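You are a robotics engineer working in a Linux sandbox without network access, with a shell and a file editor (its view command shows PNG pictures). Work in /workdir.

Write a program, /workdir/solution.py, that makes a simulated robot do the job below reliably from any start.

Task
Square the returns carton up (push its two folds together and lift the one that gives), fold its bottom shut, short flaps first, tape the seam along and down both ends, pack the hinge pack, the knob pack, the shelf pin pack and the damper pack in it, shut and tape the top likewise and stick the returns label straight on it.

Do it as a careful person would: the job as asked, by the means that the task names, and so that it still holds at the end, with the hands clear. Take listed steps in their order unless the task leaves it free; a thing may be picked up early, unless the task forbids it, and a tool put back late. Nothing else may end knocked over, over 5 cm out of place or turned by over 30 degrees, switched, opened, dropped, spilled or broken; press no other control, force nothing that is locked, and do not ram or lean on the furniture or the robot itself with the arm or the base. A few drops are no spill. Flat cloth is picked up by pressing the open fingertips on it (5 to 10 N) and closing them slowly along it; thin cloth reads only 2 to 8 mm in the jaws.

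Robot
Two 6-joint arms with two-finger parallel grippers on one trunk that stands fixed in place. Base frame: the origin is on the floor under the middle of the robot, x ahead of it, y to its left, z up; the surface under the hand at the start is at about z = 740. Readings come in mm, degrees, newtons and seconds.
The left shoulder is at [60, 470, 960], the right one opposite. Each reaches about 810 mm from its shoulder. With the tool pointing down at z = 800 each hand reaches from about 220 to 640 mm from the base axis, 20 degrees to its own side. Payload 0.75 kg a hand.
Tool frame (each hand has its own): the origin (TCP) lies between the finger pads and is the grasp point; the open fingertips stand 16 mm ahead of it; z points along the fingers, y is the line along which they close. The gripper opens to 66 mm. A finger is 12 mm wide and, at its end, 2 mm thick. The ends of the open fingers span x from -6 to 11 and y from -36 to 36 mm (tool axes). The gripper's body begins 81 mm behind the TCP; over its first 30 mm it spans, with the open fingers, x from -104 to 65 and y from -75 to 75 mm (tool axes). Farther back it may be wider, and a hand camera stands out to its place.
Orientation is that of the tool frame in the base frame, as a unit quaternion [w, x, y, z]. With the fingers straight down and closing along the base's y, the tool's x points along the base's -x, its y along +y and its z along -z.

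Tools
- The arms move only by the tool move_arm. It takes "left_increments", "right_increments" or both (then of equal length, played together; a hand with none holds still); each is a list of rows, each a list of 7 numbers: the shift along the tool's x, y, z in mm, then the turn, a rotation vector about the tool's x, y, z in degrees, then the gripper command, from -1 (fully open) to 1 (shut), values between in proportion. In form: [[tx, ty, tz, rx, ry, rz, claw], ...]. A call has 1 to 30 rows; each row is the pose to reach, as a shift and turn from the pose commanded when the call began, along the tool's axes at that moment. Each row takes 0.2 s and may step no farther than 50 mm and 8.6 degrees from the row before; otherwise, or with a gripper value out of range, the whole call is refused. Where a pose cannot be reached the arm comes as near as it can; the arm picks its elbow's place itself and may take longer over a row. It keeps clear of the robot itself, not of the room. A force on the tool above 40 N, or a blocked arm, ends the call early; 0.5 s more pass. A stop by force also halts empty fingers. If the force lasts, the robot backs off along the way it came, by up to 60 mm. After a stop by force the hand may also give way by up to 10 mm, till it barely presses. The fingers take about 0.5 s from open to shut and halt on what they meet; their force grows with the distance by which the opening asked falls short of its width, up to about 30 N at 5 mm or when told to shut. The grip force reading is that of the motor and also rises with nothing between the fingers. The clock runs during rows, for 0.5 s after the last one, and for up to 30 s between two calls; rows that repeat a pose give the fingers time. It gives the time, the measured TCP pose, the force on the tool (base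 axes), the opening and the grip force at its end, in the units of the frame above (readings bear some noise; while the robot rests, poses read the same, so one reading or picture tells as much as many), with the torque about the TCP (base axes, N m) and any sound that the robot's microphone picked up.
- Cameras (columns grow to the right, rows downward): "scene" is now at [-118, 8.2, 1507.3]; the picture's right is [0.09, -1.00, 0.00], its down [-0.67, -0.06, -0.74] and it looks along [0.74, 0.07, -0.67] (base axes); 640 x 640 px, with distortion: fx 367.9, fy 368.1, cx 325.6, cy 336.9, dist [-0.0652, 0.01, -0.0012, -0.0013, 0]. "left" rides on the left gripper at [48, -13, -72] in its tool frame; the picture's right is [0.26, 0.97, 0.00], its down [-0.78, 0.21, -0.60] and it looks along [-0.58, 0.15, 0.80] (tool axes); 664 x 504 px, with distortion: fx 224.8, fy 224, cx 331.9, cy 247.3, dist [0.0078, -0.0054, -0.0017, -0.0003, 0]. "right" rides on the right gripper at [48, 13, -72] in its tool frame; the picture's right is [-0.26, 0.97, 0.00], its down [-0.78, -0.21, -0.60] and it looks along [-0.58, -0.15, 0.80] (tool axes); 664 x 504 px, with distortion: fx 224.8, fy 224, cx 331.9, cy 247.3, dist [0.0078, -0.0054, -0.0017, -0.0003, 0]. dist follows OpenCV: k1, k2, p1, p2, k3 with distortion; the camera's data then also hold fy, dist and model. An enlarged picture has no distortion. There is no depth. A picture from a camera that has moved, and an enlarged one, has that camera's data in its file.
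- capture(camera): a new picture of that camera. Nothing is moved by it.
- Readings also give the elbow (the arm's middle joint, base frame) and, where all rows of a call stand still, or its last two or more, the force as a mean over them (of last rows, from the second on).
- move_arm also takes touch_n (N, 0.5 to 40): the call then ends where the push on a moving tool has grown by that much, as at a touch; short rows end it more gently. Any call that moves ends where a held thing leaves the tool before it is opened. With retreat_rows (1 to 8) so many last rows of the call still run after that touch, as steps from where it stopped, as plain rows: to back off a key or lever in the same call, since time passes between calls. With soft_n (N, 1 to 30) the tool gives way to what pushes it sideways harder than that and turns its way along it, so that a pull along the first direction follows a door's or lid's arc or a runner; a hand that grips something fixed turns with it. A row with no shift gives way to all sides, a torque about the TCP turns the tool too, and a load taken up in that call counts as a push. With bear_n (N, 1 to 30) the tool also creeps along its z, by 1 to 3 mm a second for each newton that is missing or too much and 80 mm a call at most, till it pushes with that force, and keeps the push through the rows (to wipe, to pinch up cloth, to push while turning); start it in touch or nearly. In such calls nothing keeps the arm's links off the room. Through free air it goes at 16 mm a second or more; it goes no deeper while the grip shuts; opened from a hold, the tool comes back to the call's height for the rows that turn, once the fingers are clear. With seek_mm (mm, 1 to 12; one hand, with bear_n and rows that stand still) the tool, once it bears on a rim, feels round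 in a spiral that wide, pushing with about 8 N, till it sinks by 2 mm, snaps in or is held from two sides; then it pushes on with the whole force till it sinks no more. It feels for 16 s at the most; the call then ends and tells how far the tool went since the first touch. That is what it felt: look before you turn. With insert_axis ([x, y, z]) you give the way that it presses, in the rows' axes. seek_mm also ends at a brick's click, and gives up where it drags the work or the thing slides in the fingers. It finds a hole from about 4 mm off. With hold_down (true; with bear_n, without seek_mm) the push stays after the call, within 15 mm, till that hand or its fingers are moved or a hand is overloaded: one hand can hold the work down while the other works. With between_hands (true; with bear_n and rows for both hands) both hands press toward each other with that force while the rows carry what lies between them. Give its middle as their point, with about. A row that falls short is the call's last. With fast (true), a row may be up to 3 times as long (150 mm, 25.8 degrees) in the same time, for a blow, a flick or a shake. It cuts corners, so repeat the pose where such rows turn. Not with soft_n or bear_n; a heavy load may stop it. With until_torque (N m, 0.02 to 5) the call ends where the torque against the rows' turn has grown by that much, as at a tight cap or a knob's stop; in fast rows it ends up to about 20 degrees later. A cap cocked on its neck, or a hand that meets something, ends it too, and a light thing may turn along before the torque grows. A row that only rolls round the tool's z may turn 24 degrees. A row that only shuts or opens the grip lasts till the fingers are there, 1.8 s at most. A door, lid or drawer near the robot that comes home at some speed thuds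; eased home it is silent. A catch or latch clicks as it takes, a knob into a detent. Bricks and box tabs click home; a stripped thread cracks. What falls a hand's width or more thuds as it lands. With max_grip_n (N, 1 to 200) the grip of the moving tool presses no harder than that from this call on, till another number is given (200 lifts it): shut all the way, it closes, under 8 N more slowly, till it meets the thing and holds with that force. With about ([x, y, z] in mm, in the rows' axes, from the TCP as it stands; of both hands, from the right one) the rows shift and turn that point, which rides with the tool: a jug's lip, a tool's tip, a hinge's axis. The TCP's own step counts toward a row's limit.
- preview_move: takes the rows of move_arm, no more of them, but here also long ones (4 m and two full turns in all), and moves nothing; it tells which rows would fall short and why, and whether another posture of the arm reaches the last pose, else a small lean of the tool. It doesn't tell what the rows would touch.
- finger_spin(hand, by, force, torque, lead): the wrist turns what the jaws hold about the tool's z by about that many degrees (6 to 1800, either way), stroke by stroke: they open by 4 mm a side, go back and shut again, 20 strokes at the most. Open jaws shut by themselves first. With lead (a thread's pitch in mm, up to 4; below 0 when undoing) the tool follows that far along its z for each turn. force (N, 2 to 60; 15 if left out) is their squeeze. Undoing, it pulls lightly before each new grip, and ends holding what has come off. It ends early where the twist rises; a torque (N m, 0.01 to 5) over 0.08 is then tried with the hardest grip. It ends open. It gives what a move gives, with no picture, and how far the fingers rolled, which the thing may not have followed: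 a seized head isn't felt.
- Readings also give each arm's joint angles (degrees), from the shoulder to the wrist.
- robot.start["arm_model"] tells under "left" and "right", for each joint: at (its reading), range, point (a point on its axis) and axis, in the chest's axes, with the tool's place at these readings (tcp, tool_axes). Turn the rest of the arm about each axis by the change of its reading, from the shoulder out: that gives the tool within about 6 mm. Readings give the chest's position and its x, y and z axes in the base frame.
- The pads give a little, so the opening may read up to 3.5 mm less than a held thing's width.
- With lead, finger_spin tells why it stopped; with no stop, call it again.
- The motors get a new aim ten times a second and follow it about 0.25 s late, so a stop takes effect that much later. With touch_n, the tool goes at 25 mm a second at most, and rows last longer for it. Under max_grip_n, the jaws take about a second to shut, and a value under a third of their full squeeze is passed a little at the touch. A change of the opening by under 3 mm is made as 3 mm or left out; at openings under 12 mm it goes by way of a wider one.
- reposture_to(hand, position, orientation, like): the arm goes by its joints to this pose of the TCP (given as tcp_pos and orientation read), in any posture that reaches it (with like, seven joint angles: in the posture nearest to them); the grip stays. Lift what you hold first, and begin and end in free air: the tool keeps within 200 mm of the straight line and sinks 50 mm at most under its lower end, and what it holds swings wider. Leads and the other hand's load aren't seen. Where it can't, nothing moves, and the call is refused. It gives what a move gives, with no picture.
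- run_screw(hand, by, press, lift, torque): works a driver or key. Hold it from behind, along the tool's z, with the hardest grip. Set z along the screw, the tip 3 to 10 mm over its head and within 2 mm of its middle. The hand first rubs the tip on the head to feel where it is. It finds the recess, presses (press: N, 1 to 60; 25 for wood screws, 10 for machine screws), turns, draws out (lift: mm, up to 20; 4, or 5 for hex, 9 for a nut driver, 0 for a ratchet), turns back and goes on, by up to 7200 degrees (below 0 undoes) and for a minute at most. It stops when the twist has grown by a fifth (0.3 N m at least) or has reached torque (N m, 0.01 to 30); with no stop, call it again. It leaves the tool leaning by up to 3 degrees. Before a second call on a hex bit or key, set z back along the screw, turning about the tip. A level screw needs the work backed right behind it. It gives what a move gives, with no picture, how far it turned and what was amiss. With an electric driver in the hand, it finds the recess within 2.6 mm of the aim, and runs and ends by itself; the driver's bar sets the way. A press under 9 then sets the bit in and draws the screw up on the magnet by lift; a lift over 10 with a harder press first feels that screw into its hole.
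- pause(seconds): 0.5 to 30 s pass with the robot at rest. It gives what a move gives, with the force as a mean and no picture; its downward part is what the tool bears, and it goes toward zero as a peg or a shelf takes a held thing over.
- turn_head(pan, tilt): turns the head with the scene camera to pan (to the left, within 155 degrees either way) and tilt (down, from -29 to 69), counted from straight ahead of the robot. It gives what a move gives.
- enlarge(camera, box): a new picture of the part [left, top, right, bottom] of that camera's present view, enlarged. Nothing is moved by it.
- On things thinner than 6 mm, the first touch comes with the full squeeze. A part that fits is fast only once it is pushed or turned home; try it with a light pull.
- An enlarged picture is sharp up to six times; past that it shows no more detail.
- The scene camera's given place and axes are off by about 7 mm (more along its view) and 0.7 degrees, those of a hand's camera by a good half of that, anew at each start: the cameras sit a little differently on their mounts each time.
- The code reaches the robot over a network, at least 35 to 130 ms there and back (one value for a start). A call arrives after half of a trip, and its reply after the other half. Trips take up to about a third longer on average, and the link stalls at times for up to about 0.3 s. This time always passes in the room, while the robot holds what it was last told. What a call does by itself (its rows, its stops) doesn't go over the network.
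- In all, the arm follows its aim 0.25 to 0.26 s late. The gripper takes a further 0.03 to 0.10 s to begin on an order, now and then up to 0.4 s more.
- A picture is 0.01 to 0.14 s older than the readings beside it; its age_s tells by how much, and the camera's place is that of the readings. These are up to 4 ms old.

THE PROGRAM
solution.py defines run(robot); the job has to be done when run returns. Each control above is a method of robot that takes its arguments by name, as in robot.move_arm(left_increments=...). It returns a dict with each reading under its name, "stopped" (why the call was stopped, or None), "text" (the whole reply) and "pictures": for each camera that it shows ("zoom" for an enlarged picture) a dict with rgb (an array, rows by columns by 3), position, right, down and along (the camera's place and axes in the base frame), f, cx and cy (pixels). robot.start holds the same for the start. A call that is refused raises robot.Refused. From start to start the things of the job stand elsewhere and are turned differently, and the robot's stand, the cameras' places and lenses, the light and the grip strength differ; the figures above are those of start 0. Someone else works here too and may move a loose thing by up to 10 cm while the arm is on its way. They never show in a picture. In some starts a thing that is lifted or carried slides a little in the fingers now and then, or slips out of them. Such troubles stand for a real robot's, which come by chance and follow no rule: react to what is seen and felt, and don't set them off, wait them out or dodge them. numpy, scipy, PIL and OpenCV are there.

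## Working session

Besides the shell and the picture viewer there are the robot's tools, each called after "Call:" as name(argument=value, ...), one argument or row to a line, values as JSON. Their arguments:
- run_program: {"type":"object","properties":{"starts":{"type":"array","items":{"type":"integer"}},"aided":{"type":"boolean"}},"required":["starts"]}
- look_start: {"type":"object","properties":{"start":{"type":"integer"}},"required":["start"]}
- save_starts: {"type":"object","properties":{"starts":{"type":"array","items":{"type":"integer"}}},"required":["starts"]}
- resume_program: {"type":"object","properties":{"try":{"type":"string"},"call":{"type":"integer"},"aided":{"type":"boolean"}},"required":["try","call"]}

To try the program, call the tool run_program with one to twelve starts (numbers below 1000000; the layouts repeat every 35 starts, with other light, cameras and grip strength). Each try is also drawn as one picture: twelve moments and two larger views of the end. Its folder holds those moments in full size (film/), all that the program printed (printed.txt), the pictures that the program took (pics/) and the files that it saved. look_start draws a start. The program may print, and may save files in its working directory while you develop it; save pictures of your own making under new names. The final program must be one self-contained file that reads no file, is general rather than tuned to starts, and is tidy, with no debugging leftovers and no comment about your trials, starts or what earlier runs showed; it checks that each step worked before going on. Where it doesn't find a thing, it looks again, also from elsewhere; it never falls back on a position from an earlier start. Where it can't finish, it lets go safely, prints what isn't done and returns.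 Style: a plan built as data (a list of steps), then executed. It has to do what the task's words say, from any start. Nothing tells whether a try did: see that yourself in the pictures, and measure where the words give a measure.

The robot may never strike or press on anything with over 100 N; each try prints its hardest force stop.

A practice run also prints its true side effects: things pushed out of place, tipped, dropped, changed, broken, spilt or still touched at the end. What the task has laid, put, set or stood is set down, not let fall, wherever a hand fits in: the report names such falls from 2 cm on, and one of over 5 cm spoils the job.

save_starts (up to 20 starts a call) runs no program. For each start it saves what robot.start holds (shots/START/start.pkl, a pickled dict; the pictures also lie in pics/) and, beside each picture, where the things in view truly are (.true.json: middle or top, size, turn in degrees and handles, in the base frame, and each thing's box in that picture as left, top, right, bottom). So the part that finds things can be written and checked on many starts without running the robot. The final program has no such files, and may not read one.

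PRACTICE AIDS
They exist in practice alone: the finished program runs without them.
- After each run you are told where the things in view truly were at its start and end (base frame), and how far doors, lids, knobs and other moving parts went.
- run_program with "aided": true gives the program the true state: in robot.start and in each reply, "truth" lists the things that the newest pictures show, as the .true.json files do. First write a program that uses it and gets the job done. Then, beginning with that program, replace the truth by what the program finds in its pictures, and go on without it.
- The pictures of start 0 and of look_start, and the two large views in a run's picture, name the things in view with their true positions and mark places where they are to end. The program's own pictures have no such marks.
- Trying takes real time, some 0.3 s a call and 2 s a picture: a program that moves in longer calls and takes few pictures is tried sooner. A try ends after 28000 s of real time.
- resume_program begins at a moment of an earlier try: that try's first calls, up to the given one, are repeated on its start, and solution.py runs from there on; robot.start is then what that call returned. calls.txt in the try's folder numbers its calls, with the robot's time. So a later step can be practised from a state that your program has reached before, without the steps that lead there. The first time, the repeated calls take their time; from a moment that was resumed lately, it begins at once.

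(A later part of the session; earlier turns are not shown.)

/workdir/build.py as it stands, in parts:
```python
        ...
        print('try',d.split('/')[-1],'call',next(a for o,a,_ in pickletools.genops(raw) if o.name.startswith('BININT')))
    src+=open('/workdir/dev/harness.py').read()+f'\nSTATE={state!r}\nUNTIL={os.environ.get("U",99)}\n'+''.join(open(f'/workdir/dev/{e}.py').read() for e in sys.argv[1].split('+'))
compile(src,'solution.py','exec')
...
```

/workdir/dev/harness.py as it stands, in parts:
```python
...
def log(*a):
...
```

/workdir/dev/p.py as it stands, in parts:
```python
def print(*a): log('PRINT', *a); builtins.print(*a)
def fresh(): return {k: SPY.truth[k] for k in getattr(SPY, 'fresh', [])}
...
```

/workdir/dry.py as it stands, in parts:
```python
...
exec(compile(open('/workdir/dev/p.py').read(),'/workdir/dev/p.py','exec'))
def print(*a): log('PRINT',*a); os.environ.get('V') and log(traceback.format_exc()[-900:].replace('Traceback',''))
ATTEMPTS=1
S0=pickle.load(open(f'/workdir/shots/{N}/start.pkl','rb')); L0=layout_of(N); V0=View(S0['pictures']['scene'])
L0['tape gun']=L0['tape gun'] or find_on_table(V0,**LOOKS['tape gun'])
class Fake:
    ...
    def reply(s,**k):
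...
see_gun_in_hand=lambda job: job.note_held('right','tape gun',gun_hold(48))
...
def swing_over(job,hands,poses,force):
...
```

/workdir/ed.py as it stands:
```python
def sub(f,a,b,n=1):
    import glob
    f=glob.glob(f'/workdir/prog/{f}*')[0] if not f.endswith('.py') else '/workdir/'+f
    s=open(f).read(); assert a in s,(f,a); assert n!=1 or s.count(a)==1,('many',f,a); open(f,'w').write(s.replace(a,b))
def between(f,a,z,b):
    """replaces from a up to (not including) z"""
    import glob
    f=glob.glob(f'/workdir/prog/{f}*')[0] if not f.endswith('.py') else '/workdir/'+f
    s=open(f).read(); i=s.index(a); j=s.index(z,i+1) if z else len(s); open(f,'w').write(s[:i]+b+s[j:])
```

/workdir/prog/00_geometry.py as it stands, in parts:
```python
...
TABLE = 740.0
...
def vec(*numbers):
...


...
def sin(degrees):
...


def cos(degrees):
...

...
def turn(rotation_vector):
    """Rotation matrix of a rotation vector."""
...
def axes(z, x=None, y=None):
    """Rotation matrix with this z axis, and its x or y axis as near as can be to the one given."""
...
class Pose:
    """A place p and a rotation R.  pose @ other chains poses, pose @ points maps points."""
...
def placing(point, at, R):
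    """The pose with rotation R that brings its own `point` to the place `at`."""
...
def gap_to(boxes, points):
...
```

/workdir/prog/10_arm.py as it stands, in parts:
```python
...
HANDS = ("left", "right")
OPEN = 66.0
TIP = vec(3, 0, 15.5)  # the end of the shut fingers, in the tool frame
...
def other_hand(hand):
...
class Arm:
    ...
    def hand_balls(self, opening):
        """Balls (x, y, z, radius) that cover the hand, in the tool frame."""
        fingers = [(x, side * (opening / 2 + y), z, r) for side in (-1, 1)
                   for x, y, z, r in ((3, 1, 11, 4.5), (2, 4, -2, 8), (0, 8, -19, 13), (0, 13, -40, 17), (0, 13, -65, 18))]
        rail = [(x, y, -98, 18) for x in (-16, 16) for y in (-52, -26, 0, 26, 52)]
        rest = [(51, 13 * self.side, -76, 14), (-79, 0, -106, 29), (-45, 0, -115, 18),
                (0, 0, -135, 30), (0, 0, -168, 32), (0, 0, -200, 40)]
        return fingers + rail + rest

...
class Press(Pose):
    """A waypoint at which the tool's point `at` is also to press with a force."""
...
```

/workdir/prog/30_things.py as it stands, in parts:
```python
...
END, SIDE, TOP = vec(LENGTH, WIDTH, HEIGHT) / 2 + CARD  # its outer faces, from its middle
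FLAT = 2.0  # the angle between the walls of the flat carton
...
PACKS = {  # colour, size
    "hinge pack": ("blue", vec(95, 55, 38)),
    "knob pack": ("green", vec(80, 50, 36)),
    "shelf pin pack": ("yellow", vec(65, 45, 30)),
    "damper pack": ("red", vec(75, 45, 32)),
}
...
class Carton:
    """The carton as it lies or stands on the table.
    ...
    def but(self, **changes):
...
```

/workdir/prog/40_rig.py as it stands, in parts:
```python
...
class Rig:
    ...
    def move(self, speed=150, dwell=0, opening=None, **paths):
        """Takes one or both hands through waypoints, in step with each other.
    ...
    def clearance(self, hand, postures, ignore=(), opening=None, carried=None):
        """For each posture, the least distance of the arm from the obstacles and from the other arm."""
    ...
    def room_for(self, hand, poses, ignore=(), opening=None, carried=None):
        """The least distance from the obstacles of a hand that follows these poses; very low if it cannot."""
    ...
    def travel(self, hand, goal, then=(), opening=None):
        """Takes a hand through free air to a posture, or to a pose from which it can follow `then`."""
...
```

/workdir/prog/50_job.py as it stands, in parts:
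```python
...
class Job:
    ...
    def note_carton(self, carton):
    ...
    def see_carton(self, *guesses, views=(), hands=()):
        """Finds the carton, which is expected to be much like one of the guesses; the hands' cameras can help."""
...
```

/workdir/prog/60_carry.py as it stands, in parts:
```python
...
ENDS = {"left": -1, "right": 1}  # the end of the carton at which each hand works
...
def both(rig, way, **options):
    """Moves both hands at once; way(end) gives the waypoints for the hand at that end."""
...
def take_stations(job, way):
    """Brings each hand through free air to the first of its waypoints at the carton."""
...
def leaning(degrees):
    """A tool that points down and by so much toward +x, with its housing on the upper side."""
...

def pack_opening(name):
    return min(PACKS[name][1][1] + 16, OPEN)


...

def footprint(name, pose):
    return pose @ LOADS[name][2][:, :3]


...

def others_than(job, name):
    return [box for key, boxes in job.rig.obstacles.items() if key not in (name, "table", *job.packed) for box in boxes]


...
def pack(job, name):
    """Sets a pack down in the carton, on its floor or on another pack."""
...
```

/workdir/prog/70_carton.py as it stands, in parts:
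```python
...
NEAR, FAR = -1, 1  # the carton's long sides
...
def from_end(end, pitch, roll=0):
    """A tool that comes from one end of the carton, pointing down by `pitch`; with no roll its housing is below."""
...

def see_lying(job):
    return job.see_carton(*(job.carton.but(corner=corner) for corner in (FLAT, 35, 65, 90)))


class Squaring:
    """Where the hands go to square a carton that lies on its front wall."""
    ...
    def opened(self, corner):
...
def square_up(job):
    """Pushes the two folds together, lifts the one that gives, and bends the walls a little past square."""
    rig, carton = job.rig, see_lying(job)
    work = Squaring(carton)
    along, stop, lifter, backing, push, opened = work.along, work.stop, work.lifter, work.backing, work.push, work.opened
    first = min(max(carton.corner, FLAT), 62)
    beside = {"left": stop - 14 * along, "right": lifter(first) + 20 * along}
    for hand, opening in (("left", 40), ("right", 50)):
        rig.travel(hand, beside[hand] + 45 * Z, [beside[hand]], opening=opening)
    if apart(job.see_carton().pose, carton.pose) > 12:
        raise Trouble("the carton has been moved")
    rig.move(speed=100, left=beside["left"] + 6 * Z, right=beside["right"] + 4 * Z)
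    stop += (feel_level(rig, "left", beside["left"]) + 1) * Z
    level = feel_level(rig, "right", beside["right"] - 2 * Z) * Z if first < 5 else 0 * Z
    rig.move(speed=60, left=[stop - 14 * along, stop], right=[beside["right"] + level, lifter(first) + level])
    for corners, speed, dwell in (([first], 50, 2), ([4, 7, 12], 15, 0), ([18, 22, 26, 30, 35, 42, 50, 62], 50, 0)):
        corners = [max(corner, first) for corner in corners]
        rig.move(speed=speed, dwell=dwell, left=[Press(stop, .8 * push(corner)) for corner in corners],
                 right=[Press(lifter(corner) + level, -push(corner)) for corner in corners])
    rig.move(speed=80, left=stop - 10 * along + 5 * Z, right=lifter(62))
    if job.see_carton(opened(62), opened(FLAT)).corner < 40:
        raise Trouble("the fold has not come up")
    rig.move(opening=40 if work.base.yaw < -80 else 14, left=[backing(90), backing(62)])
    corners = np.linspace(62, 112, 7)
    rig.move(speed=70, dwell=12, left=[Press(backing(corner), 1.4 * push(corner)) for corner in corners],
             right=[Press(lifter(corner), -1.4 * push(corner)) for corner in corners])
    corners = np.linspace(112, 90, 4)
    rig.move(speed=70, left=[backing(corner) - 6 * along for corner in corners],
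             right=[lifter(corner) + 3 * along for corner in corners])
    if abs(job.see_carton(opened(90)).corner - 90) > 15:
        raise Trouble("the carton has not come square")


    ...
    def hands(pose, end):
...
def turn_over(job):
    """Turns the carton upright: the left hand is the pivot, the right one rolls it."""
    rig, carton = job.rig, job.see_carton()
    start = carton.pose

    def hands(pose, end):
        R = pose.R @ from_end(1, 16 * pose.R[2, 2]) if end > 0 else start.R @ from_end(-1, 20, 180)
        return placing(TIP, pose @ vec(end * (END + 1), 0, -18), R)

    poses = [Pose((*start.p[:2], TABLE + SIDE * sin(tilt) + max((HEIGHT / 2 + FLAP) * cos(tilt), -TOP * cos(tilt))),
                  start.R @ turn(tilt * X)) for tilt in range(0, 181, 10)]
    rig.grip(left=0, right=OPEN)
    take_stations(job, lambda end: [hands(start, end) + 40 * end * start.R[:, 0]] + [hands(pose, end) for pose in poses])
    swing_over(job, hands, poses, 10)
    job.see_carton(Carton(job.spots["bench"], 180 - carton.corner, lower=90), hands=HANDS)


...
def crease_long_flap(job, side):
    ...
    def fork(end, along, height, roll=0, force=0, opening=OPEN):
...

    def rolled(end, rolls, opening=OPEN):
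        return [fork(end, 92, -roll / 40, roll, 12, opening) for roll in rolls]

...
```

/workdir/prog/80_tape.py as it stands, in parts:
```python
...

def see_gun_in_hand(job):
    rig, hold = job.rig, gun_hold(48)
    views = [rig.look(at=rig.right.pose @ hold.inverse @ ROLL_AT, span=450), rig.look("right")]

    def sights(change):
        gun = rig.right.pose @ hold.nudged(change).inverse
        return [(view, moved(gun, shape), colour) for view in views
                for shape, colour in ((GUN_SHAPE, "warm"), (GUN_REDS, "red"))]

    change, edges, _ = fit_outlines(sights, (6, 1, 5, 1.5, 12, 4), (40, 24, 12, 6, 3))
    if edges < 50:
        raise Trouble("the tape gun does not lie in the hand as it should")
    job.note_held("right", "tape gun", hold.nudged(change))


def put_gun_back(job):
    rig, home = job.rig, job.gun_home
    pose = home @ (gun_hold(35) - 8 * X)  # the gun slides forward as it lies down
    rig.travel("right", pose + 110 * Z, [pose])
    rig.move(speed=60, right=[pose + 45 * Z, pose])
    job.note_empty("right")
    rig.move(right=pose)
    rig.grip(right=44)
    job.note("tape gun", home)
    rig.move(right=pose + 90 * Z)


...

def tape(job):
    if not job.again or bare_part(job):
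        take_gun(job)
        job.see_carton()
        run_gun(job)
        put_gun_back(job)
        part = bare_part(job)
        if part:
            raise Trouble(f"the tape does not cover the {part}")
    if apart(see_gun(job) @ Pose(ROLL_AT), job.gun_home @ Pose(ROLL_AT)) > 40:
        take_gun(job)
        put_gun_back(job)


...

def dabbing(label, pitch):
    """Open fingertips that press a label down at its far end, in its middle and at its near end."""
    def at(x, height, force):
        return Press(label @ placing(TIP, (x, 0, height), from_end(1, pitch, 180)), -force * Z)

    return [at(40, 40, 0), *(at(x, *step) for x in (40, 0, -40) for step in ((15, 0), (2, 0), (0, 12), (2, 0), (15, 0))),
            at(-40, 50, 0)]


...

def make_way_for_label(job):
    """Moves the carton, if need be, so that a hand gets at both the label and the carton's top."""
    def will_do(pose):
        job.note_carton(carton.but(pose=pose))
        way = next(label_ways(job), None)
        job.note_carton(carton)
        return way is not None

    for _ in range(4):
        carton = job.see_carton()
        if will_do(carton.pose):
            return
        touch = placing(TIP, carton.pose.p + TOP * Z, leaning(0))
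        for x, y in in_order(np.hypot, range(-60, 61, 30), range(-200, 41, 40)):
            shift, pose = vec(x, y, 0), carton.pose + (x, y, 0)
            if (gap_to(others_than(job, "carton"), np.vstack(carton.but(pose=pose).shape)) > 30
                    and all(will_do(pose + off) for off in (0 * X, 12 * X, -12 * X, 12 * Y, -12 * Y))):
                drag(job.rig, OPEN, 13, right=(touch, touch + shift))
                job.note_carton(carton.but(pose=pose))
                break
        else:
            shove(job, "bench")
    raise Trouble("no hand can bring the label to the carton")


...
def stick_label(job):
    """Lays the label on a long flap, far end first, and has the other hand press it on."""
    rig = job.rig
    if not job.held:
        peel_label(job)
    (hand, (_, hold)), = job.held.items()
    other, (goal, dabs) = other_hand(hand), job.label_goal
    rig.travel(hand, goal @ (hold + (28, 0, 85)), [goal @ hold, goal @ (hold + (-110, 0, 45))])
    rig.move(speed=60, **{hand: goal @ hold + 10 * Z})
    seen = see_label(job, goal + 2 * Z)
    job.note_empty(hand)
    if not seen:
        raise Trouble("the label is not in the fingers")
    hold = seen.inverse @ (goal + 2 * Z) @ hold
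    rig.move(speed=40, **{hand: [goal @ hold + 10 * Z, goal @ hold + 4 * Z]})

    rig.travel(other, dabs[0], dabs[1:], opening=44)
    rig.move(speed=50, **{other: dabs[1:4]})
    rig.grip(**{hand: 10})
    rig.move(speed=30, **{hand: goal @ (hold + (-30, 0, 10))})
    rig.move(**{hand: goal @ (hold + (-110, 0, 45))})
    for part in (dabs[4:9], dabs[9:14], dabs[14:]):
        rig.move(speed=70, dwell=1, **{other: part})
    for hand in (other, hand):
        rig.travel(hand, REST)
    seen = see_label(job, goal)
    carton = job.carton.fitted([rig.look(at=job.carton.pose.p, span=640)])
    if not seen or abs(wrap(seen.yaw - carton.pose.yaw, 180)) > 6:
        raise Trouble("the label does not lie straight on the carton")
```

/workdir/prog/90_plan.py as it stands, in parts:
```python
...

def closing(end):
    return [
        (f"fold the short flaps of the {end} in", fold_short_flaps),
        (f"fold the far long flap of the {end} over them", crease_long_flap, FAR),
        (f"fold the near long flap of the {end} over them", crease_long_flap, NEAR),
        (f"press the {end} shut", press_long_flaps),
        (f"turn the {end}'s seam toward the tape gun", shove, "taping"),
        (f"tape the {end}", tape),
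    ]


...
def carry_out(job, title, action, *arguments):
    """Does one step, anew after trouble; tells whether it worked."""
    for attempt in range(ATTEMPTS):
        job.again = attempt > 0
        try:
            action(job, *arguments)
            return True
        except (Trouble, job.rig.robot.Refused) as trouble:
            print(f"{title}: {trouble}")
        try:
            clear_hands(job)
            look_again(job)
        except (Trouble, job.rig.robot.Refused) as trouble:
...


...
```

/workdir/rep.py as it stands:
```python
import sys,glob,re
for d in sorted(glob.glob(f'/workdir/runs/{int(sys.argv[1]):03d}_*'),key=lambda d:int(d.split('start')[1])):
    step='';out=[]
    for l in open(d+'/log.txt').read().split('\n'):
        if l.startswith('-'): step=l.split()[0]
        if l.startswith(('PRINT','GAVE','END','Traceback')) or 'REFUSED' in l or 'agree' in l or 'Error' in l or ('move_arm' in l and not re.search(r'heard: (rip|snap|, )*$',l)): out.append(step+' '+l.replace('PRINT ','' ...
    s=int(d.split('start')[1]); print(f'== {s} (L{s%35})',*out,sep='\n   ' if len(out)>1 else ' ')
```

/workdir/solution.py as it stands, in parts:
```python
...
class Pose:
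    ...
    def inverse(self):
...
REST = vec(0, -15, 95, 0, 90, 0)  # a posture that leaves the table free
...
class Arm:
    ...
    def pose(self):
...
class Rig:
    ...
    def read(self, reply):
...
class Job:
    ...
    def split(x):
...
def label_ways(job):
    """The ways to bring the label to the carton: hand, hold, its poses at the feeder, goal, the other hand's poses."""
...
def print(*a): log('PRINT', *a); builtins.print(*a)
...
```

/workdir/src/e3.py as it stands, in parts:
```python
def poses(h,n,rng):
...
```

Call:
run_program(
  starts=[159,163],
)

```text
start 159: the program ran to its end; ended at 1167 s after 494 calls; force stops 0; side effects: none; picture: runs/067_start159/film.png
truly, at the start (base frame, mm): returns carton middle [382.0, -173.0, 742.0], turned -90.0 degrees; hinge pack middle [307.0, 34.0, 759.0], turned -55.0 degrees; returns carton inside top [337.0, -173.0, 828.0], turned -90.0 degrees; knob pack middle [241.0, 256.0, 758.0], turned 154.0 degrees; shelf pin pack middle [231.0, 162.0, 755.0], turned 65.0 degrees; damper pack middle [399.0, 33.0, 756.0], turned -100.0 degrees; returns label middle [495.0, 80.0, 815.0], turned -90.0 degrees; returns carton left wall middle [382.0, -138.0, 749.0], turned to 2.0 degrees (shut 90.0, open 0.0); returns carton front bottom flap middle [288.0, -173.0, 742.0], turned to 0.0 degrees (shut 90.0, open 0.0); returns carton back wall middle [383.0, -343.0, 752.0], turned to 178.0 degrees (shut 90.0, open 0.0); returns carton left bottom flap middle [292.0, -138.0, 749.0], turned to 0.0 degrees (shut 90.0, open 0.0); returns carton back bottom flap middle [289.0, -343.0, 752.0], turned to 0.0 degrees (shut 90.0, open 0.0); returns carton front top flap middle [476.0, -172.0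, 742.0], turned to 0.0 degrees (shut 90.0, open 0.0); returns carton left top flap middle [471.0, -137.0, 749.0], turned to 0.0 degrees (shut 90.0, open 0.0); returns carton back top flap middle [477.0, -342.0, 752.0], turned to 0.0 degrees (shut 90.0, open 0.0); label feeder middle [521.0, 80.0, 777.0], turned -90.0 degrees
truly, at the end (base frame, mm): returns carton middle [419.0, -70.0, 792.0], turned -35.0 degrees; returns label middle [399.0, -107.0, 845.0], turned -124.0 degrees; red tape gun middle [369.0, -624.0, 769.0], turned 10.0 degrees; returns carton back top flap middle [350.0, -181.0, 843.0], turned to 90.2 degrees (shut 90.0, open 0.0); returns carton right top flap middle [436.0, -189.0, 839.0], turned to 90.0 degrees (shut 90.0, open 0.0); returns carton back wall middle [326.0, -216.0, 792.0], turned to 92.3 degrees (shut 90.0, open 0.0); returns carton right wall middle [473.0, -212.0, 792.0], turned to 87.7 degrees (shut 90.0, open 0.0)
truly, parts that move: returns carton left wall turns from 90 (shut) to 0 (open) degrees: 2 at the start, 2 to 118.1 on the way, 87.7 at the end; returns carton front bottom flap turns from 90 (shut) to 0 (open) degrees: 0 at the start, -1.5 to 90.3 on the way, 90 at the end; returns carton back wall turns from 90 (shut) to 0 (open) degrees: 178 at the start, 61.9 to 178 on the way, 92.3 at the end; returns carton left bottom flap turns from 90 (shut) to 0 (open) degrees: 0 at the start, 0 to 103.6 on the way, 89.7 at the end; returns carton back bottom flap turns from 90 (shut) to 0 (open) degrees: 0 at the start, -1.5 to 90.3 on the way, 90 at the end; returns carton front top flap turns from 90 (shut) to 0 (open) degrees: 0 at the start, -0.2 to 90.3 on the way, 90.3 at the end; returns carton left top flap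 turns from 90 (shut) to 0 (open) degrees: 0 at the start, 0 to 104.3 on the way, 90 at the end; returns carton back top flap turns from 90 (shut) to 0 (open) degrees: 0 at the start, -2 to 90.3 on the way, 90.2 at the end

start 163: the program ran to its end; ended at 1200 s after 498 calls; force stops 0; side effects: none; picture: runs/067_start163/film.png
truly, at the start (base frame, mm): returns carton middle [443.0, -195.0, 742.0], turned -105.0 degrees; hinge pack middle [326.0, 31.0, 759.0], turned -101.0 degrees; returns carton inside top [400.0, -183.0, 828.0], turned -105.0 degrees; knob pack middle [254.0, 218.0, 758.0], turned 4.0 degrees; shelf pin pack middle [414.0, 26.0, 755.0], turned 99.0 degrees; damper pack middle [342.0, 176.0, 756.0], turned -94.0 degrees; returns label middle [495.0, 80.0, 815.0], turned -90.0 degrees; label feeder middle [521.0, 80.0, 777.0], turned -90.0 degrees; returns carton back wall middle [398.0, -359.0, 752.0], turned to 178.0 degrees (shut 90.0, open 0.0); returns carton back bottom flap middle [307.0, -334.0, 752.0], turned to 0.0 degrees (shut 90.0, open 0.0); returns carton left wall middle [452.0, -161.0, 749.0], turned to 2.0 degrees (shut 90.0, open 0.0); returns carton front bottom flap middle [352.0, -170.0, 742.0], turned to 0.0 degrees (shut 90.0, open 0.0); returns carton left bottom flap middle [365.0, -137.0, 749.0], turned to 0.0 degrees (shut 90.0, open 0.0); returns carton back top flap middle [488.0, -383.0, 752.0], turned to 0.0 degrees (shut 90.0, open 0.0); returns carton front top flap middle [533.0, -219.0, 742.0], turned to 0.0 degrees (shut 90.0, open 0.0); returns carton left top flap middle [539.0, -185.0, 749.0], turned to 0.0 degrees (shut 90.0, open 0.0)
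truly, at the end (base frame, mm): returns carton middle [417.0, -71.0, 792.0], turned -35.0 degrees; returns label middle [397.0, -106.0, 845.0], turned -124.0 degrees; red tape gun middle [379.0, -624.0, 769.0], turned 11.0 degrees; returns carton back top flap middle [344.0, -179.0, 843.0], turned to 90.1 degrees (shut 90.0, open 0.0); returns carton right top flap middle [432.0, -188.0, 839.0], turned to 90.0 degrees (shut 90.0, open 0.0); returns carton back wall middle [319.0, -214.0, 792.0], turned to 90.8 degrees (shut 90.0, open 0.0); returns carton right wall middle [468.0, -212.0, 792.0], turned to 89.2 degrees (shut 90.0, open 0.0)
truly, parts that move: returns carton back wall turns from 90 (shut) to 0 (open) degrees: 178 at the start, 62 to 178 on the way, 90.8 at the end; returns carton back bottom flap turns from 90 (shut) to 0 (open) degrees: 0 at the start, -1.5 to 90.3 on the way, 90 at the end; returns carton left wall turns from 90 (shut) to 0 (open) degrees: 2 at the start, 2 to 118 on the way, 89.2 at the end; returns carton front bottom flap turns from 90 (shut) to 0 (open) degrees: 0 at the start, -1.5 to 90.3 on the way, 90 at the end; returns carton left bottom flap turns from 90 (shut) to 0 (open) degrees: 0 at the start, -0.1 to 103.5 on the way, 89.7 at the end; returns carton back top flap turns from 90 (shut) to 0 (open) degrees: 0 at the start, -2.1 to 90.3 on the way, 90.1 at the end; returns carton front top flap turns from 90 (shut) to 0 (open) degrees: 0 at the start, -0.3 to 90.3 on the way, 90.3 at the end; returns carton left top flap turns from 90 (shut) to 0 (open) degrees: 0 at the start, -0.1 to 104.6 on the way, 90 at the end
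```

```bash
cd /workdir; python3 rep.py 067; cat runs/067_start159/printed.txt; ls runs/067_start159/pics | tail -3
```

```text
== 159 (L19) -24 END #494 t1167
== 163 (L23) -24 END #498 t1200
545_zoom.png
546_zoom.json
546_zoom.png
```

View /workdir/runs/067_start159/film.png

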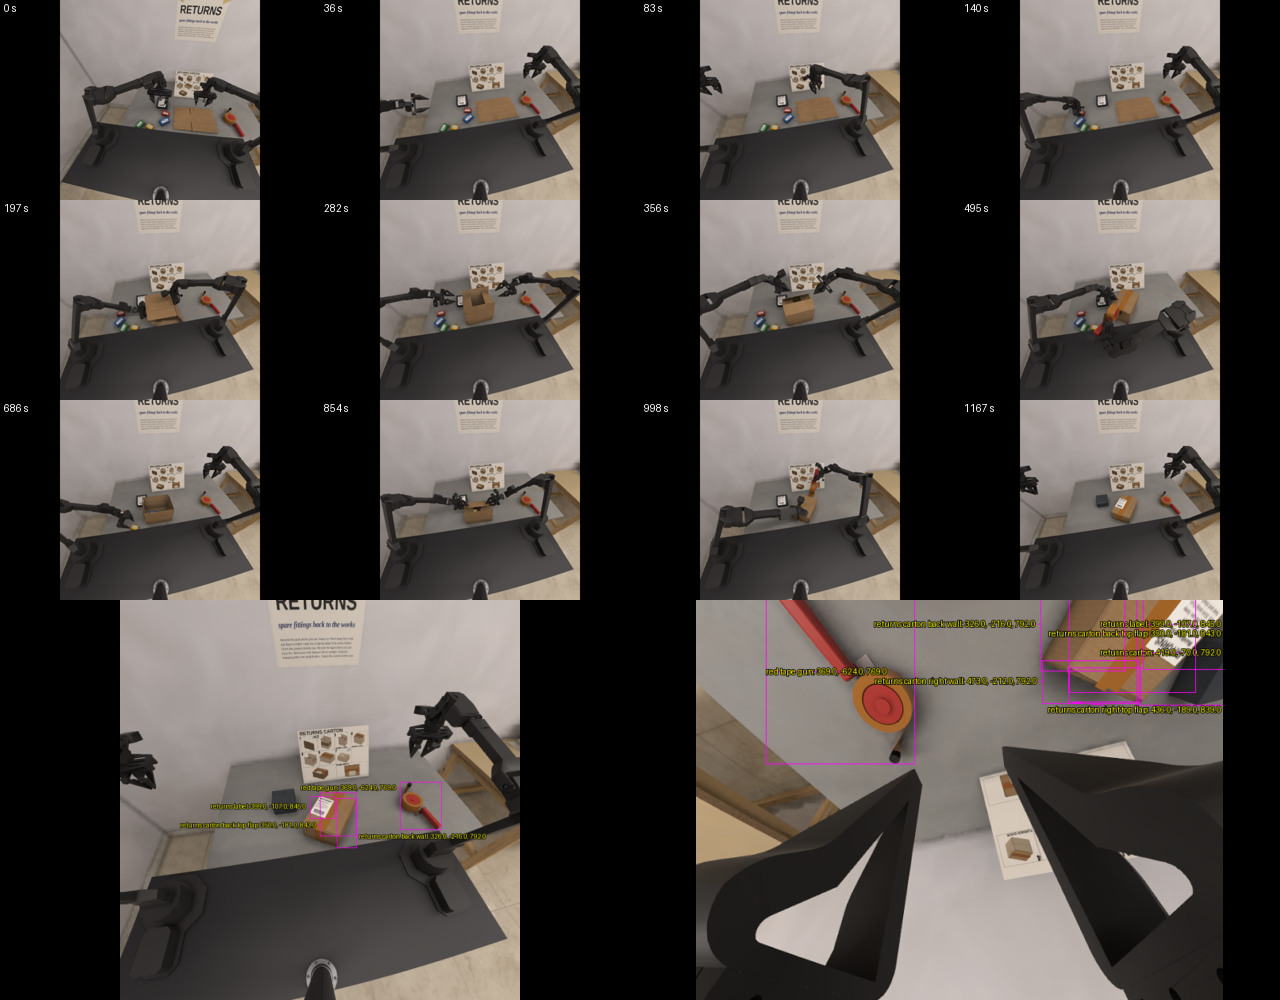

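```bash
cd /workdir && cat > my/t.py <<'E'
exec(open('/workdir/lab.py').read())
import glob
for d in sorted(glob.glob('/workdir/runs/06[157]_*')):
    try: J=pickle.load(open(d+'/mark_23.pkl','rb'))[1]
    except Exception as e: continue
    for a in J.rig.arms.values(): a.goal=REST
    W=[(h[0],'NF'[int((J.carton.pose.inverse@g).p[1]>0)]) for h,hold,way,g,dabs in label_ways(J)]
    print(d[-11:],int(d.split('start')[1])%35,' '.join(a+b for a,b in W[:10]))
E
python3 my/t.py; python3 build.py; awk 'length>120{print FILENAME":"FNR": "length}' prog/*.py | wc -l; python3 -m pyflakes solution.py 2>&1 | head
```

```text
/061_start1 1 lN lN lN lN lF lF lF lN lN lN
061_start11 11 lN lN lN lN lF lF lN lN lN lN
061_start12 12 lN lN lN lN lF lF lF lN lN lN
061_start14 14 lN lN lN lN lF lF lF lN lN lN
/061_start3 3 lN lN lN lN lF lF lF lN lN lN
/061_start5 5 
065_start48 13 lN lN lN lN lF lF lF lN lN lN
065_start50 15 lN lN lN lN lF lF lN lN lN lN
065_start51 16 lN lN lN lN lF lF lF lN lN lN
065_start52 17 lN lN lN lN lF lF lF lN lN lN
065_start53 18 lN lN lN lN lF lF lF lN lN lN
065_start55 20 lN lN lN lN lF lF lF lN lN lN
065_start56 21 lN lN lN lN lF lF lN lN lN lN
065_start57 22 lN lN lN lN lF lF lF lN lN lN
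065_start59 24 lN lN lN lN lF lF lF lN lN lN
065_start60 25 lN lN lN lN lF lF lN lN lN lN
065_start61 26 
065_start62 27 lN lN lN lN lF lF lF lN lN lN
67_start159 19 lF lF lF lF lN lN lN lN lF lF
67_start163 23 lF lF lF lF lN lN lN lN lF lF
14
python3.13: No module named pyflakes
```

```bash
cd /workdir && awk 'length>120{print FILENAME":"FNR": "$0}' prog/*.py; python3 - <<'E'
import ast,re
s=open('solution.py').read(); t=ast.parse(s)
names=set()
for n in ast.walk(t):
    if isinstance(n,(ast.FunctionDef,ast.ClassDef)): names.add(n.name)
    if isinstance(n,ast.Name) and isinstance(n.ctx,ast.Store): names.add(n.id)
    if isinstance(n,ast.Attribute) and isinstance(n.ctx,ast.Store): names.add(n.attr)
print([n for n in names if len(re.findall(r'\b'+n+r'\b',s))<2])
for f in ast.walk(t):
    if isinstance(f,ast.FunctionDef):
        st={n.id for n in ast.walk(f) if isinstance(n,ast.Name) and isinstance(n.ctx,ast.Store)}|{a.arg for a in f.args.args}
        ld={n.id for n in ast.walk(f) if isinstance(n,ast.Name) and isinstance(n.ctx,ast.Load)}
        if st-ld-{'_','self'}: print(f.name,st-ld-{'_','self'})
print([f.name for f in t.body if isinstance(f,ast.FunctionDef) and not ast.get_docstring(f)])
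E
```

```text
prog/10_arm.py:142:                    for x, y, z, r in ((3, 1, 11, 4.5), (2, 4, -2, 8), (0, 8, -19, 13), (0, 13, -40, 17), (0, 13, -65, 18))]
prog/30_things.py:108:     "label": (0, vec(0, 0, 0), np.array([(x, y, z, 8) for x, z in ((-48, 0), (-8, -30), (30, -66)) for y in (-32, 32)])),
prog/40_rig.py:32:             told = Pose(reply[hand + "_tcp_pos"], Rotation.from_quat(np.roll(reply[hand + "_orientation"], -1)).as_matrix())
prog/40_rig.py:169:             pair = [q + self.chance.normal(size=6) * spread * vec(.8, .7, .7, 1, 1, 1) - vec(.4, .6, 0, 0, 0, 0) * spread
prog/60_carry.py:59:         slides[hand], exits[hand] = [Press(touch + level, -force * Z), Press(end + level, pull)], [end + level, end + 60 * Z]
prog/60_carry.py:153:     return [pose for pose in places if gap_to(area, footprint(name, pose)) > 6 and gap_to(others, footprint(name, pose)) > 17]
prog/70_carton.py:57:         return placing(TIP, (*(pose @ (along * X))[:2], TABLE + 10 + along / 50 + lean / 12), turn(-1.5 * lean * Z) @ leaning(lean))
prog/70_carton.py:68:         left = next((way for way in lefts if job.rig.room_for("left", [way[0] + 50 * Z, *way], ["carton", "table"], 30) > 5), None)
prog/70_carton.py:80:     along, stop, lifter, backing, push, opened = work.along, work.stop, work.lifter, work.backing, work.push, work.opened
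prog/70_carton.py:163:     take_stations(job, lambda end: [hands(start, end) + 40 * end * start.R[:, 0]] + [hands(pose, end) for pose in poses])
prog/70_carton.py:284:     both(rig, lambda end: rolled(end, (75, 60)) + [fork(end, 92, 0, 60), fork(end, 135, 12, 60), fork(end, 175, 35, 60)],
prog/80_tape.py:176:     return [at(40, 40, 0), *(at(x, *step) for x in (40, 0, -40) for step in ((15, 0), (2, 0), (0, 12), (2, 0), (15, 0))),
prog/80_tape.py:189:             if rig.room_for(hand, [goal @ (hold + (28, 0, 85)), goal @ hold, goal @ (hold + (-110, 0, 45))], ["carton"], 0) > 6:
prog/90_plan.py:11:         if hand not in job.held and rig.clearance(hand, arm.goal)[0] < 15 and np.isfinite(rig.room_for(hand, [arm.target, away])):
['__add__', '__sub__', 'run', '__matmul__']
['vec', 'norm', 'unit', 'sin', 'cos', 'angle_of', 'wrap', 'gap_to', 'other_hand', 'moved', 'resample', 'pack_opening', 'footprint', 'others_than', 'see_lying', 'see_gun_in_hand', 'put_gun_back', 'tape', 'closing', 'run']
```

```bash
cd /workdir && cp -r prog old/prog_067 && python3 - <<'E'
from ed import *
sub('10','''        fingers = [(x, side * (opening / 2 + y), z, r) for side in (-1, 1)
                   for x, y, z, r in ((3, 1, 11, 4.5), (2, 4, -2, 8), (0, 8, -19, 13), (0, 13, -40, 17), (0, 13, -65, 18))]
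''','''        finger = [(3, 1, 11, 4.5), (2, 4, -2, 8), (0, 8, -19, 13), (0, 13, -40, 17), (0, 13, -65, 18)]
        fingers = [(x, side * (opening / 2 + y), z, r) for side in (-1, 1) for x, y, z, r in finger]
''')
sub('30','''np.array([(x, y, z, 8) for x, z in ((-48, 0), (-8, -30), (30, -66)) for y in (-32, 32)])),''',
'''np.array([(x, y, z, 8) for x, z in ((-48, 0), (-8, -30), (30, -66))
                                         for y in (-32, 32)])),''')
sub('40','''            told = Pose(reply[hand + "_tcp_pos"], Rotation.from_quat(np.roll(reply[hand + "_orientation"], -1)).as_matrix())
''','''            rotation = Rotation.from_quat(np.roll(reply[hand + "_orientation"], -1))
            told = Pose(reply[hand + "_tcp_pos"], rotation.as_matrix())
''')
sub('40','''            pair = [q + self.chance.normal(size=6) * spread * vec(.8, .7, .7, 1, 1, 1) - vec(.4, .6, 0, 0, 0, 0) * spread
''','''            pair = [q + spread * self.chance.normal((-.4, -.6, 0, 0, 0, 0), (.8, .7, .7, 1, 1, 1))
''')
sub('60','''        slides[hand], exits[hand] = [Press(touch + level, -force * Z), Press(end + level, pull)], [end + level, end + 60 * Z]
''','''        slides[hand] = [Press(touch + level, -force * Z), Press(end + level, pull)]
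        exits[hand] = [end + level, end + 60 * Z]
''')
sub('60','''    return [pose for pose in places if gap_to(area, footprint(name, pose)) > 6 and gap_to(others, footprint(name, pose)) > 17]
''','''    return [pose for pose in places
            if gap_to(area, footprint(name, pose)) > 6 and gap_to(others, footprint(name, pose)) > 17]
''')
sub('60','''def pack_opening(name):
''','''def pack_opening(name):
    """How far the fingers open to take or leave a pack."""
''')
sub('60','''def footprint(name, pose):
''','''def footprint(name, pose):
    """Points all over a pack that lies in this pose."""
''')
sub('60','''def others_than(job, name):
''','''def others_than(job, name):
    """The boxes of everything on and beside the table but this thing."""
''')
sub('70','''        return placing(TIP, (*(pose @ (along * X))[:2], TABLE + 10 + along / 50 + lean / 12), turn(-1.5 * lean * Z) @ leaning(lean))
''','''        tip = (*(pose @ (along * X))[:2], TABLE + 10 + along / 50 + lean / 12)
        return placing(TIP, tip, turn(-1.5 * lean * Z) @ leaning(lean))

    def suits_left(way):
        return job.rig.room_for("left", [way[0] + 50 * Z, *way], ["carton", "table"], 30) > 5
''')
sub('70','''        left = next((way for way in lefts if job.rig.room_for("left", [way[0] + 50 * Z, *way], ["carton", "table"], 30) > 5), None)
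''','''        left = next(filter(suits_left, lefts), None)
''')
sub('70','''def see_lying(job):
    return job.see_carton(*(job.carton.but(corner=corner) for corner in (FLAT, 35, 65, 90)))


''','')
sub('70','''    rig, carton = job.rig, see_lying(job)
''','''    rig, carton = job.rig, job.see_carton(*(job.carton.but(corner=corner) for corner in (FLAT, 35, 65, 90)))
''')
sub('70','''    along, stop, lifter, backing, push, opened = work.along, work.stop, work.lifter, work.backing, work.push, work.opened
''','''    along, stop, lifter, backing, push = work.along, work.stop, work.lifter, work.backing, work.push
''')
sub('70','job.see_carton(opened(62), opened(FLAT))','job.see_carton(work.opened(62), work.opened(FLAT))')
sub('70','job.see_carton(opened(90))','job.see_carton(work.opened(90))')
sub('70','''    take_stations(job, lambda end: [hands(start, end) + 40 * end * start.R[:, 0]] + [hands(pose, end) for pose in poses])
    swing_over(job, hands, poses, 10)
    job.see_carton(Carton(job.spots["bench"], 180 - carton.corner, lower=90), hands=HANDS)
''','''    take_stations(job, lambda end: [hands(pose, end) for pose in [start + 40 * end * start.R[:, 0], *poses]])
    swing_over(job, hands, poses, 10)
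    job.note_carton(Carton(job.spots["bench"], 180 - carton.corner, lower=90))
    job.see_carton(hands=HANDS)
''')
sub('70','''the right one rolls it."""
''','''the right one rolls it."""
    if job.see_carton().lower:
        return
''')
sub('70','''    rig, carton = job.rig, job.see_carton()
    start = carton.pose
''','''    rig, carton, start = job.rig, job.carton, job.carton.pose
''')
sub('70','''    def rolled(end, rolls, opening=OPEN):''','''    def way_out(end):
        return [fork(end, 92, 0, 60), fork(end, 135, 12, 60), fork(end, 175, 35, 60)]

    def rolled(end, rolls, opening=OPEN):''')
sub('70','''    both(rig, lambda end: rolled(end, (75, 60)) + [fork(end, 92, 0, 60), fork(end, 135, 12, 60), fork(end, 175, 35, 60)],
         speed=80)
''','''    both(rig, lambda end: rolled(end, (75, 60)) + way_out(end), speed=80)
''')
between('80','def dabbing(label, pitch):','def make_way_for_label','''def laying(label, hold):
    """The hand that holds a label: over the place where it goes, at that place, and clear of it again."""
    return [label @ (hold + shift) for shift in ((28, 0, 85), (0, 0, 0), (-110, 0, 45))]


def dabbing(label, pitch):
    """Open fingertips that press a label down at its far end, in its middle and at its near end."""
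    def at(x, height, force):
        return Press(label @ placing(TIP, (x, 0, height), from_end(1, pitch, 180)), -force * Z)

    dab = [(15, 0), (2, 0), (0, 12), (2, 0), (15, 0)]
    return [at(40, 40, 0), *(at(x, *step) for x in (40, 0, -40) for step in dab), at(-40, 50, 0)]


def label_ways(job):
    """The ways to bring the label to the carton: hand, hold, its poses at the feeder, goal, the other hand's poses."""
    rig, source = job.rig, job.places["label"]
    for hand, skew, pitch, side in product(HANDS, (0, 20), (27, 33, 40), (1, -1)):
        end = ENDS[hand]
        R = turn(skew * end * Z) @ axes((cos(pitch), 0, -sin(pitch)), x=side * end * Y)
        hold = placing((3, 0, 9), -48 * X, R)
        way = [source @ (hold + shift) for shift in ((-35, 0, 15), (-20, 0, 0), (0, 0, 0), (-100, 0, 50))]
        for flap in (FAR, NEAR) if rig.room_for(hand, way, ["label"], 34) > 6 else ():
            goal = job.carton.pose @ Pose((0, 44 * flap, TOP), turn((90 + 90 * end) * Z))
            if rig.room_for(hand, laying(goal, hold), ["carton"], 0) > 6:
                for dabs in (dabbing(goal, pitch) for pitch in (72, 58, 44, 30)):
                    if rig.room_for(other_hand(hand), dabs, ["carton", *PACKS], 44) > 6:
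                        yield hand, hold, way, goal, dabs


''')
sub('80','''    rig.travel(hand, goal @ (hold + (28, 0, 85)), [goal @ hold, goal @ (hold + (-110, 0, 45))])
''','''    over, *onward = laying(goal, hold)
    rig.travel(hand, over, onward)
''')
sub('80','''    rig.move(**{hand: goal @ (hold + (-110, 0, 45))})
''','''    rig.move(**{hand: laying(goal, hold)[-1]})
''')
sub('80','''def see_gun_in_hand(job):
''','''def see_gun_in_hand(job):
    """Finds how the gun lies in the fingers, where its weight turns it."""
''')
sub('80','''def put_gun_back(job):
''','''def put_gun_back(job):
    """Lays the gun down where it was taken from."""
''')
sub('80','''def tape(job):
''','''def tape(job):
    """Tapes the seam along and down both ends, and leaves the gun in its place."""
''')
sub('90','''        if hand not in job.held and rig.clearance(hand, arm.goal)[0] < 15 and np.isfinite(rig.room_for(hand, [arm.target, away])):
''','''        is_near = hand not in job.held and rig.clearance(hand, arm.goal)[0] < 15
        if is_near and np.isfinite(rig.room_for(hand, [arm.target, away])):
''')
sub('90','''def closing(end):
''','''def closing(end):
    """The steps that shut and tape the end of the carton that is up."""
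''')
sub('90','''    """Does one step, anew after trouble; tells whether it worked."""''','''    """Does one step; after trouble of any kind it lets go, looks and does it anew.  Tells whether it worked."""''')
sub('90','except (Trouble, job.rig.robot.Refused) as trouble:','except Exception as trouble:',2)
sub('dev/harness.py',"def print(*a): log('PRINT', *a); builtins.print(*a)","def print(*a):\n    log('PRINT', *a); builtins.print(*a)\n    if sys.exc_info()[1] and not isinstance(sys.exc_info()[1], Trouble): log(traceback.format_exc()[-1500:])")
E
python3 build.py p; awk 'length>120{print FILENAME":"FNR": "$0}' prog/*.py; python3 dry.py all
```

```text
0 c6d1 END #439 t1231
1 c6d1 END #435 t1210
2 c7d2 END #462 t1325
3 c8d1 END #456 t1259
4 c6d1 END #440 t1216
5 c8d4 END #485 t1362
6 c6d0 END #427 t1182
7 c7d3 END #461 t1289
8 c6d2 END #443 t1241
9 c6d1 END #442 t1237
10 c9d2 END #470 t1307
11 c7d3 END #459 t1281
12 c7d1 END #445 t1235
13 c6d2 END #446 t1244
14 c5d0 END #432 t1236
15 c8d2 END #463 t1289
16 c5d0 END #420 t1173
17 c7d1 12:swing label20.0; END #444 t1238
18 c8d1 END #456 t1256
19 c7d1 4:swing stand11.0; END #454 t1291
20 c7d2 END #453 t1255
21 c8d3 END #463 t1276
22 c8d0 4:swing stand11.0; END #450 t1260
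23 c7d2 4:swing stand12.0; END #463 t1314
24 c5d1 4:swing stand22.0; END #426 t1186
25 c6d2 END #441 t1213
26 c6d2 END #447 t1254
27 c7d1 END #455 t1299
28 c6d1 END #441 t1238
29 c6d0 END #433 t1221
30 c6d1 END #433 t1193
31 c7d2 END #454 t1279
32 c6d1 4:swing stand20.0; END #436 t1209
33 c8d1 END #459 t1276
34 c7d1 END #447 t1245Traceback (most recent call last):
  File "<stdin>", line 145, in <module>
  File "/workdir/ed.py", line 4, in sub
    s=open(f).read(); assert a in s,(f,a); assert n!=1 or s.count(a)==1,('many',f,a); open(f,'w').write(s.replace(a,b))
                             ^^^^^^
AssertionError: ('/workdir/dev/harness.py', "def print(*a): log('PRINT', *a); builtins.print(*a)")
```

```bash
cd /workdir && grep -n "def print" dev/*.py | cut -c1-200
```

```text
dev/p.py:1:def print(*a): log('PRINT', *a); builtins.print(*a)
```

```bash
cd /workdir && python3 - <<'E'
from ed import *
sub('dev/p.py',"def print(*a): log('PRINT', *a); builtins.print(*a)","def print(*a):\n    log('PRINT', *a); builtins.print(*a)\n    if sys.exc_info()[1] and not isinstance(sys.exc_info()[1], Trouble): log(traceback.format_exc()[-1500:])")
E
python3 build.py p; python3 dry.py 3; df -h /workdir | tail -1
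```

```text
3 c8d1 END #456 t1259 
/dev/vda        252G  7.3G   74G   9% /
```

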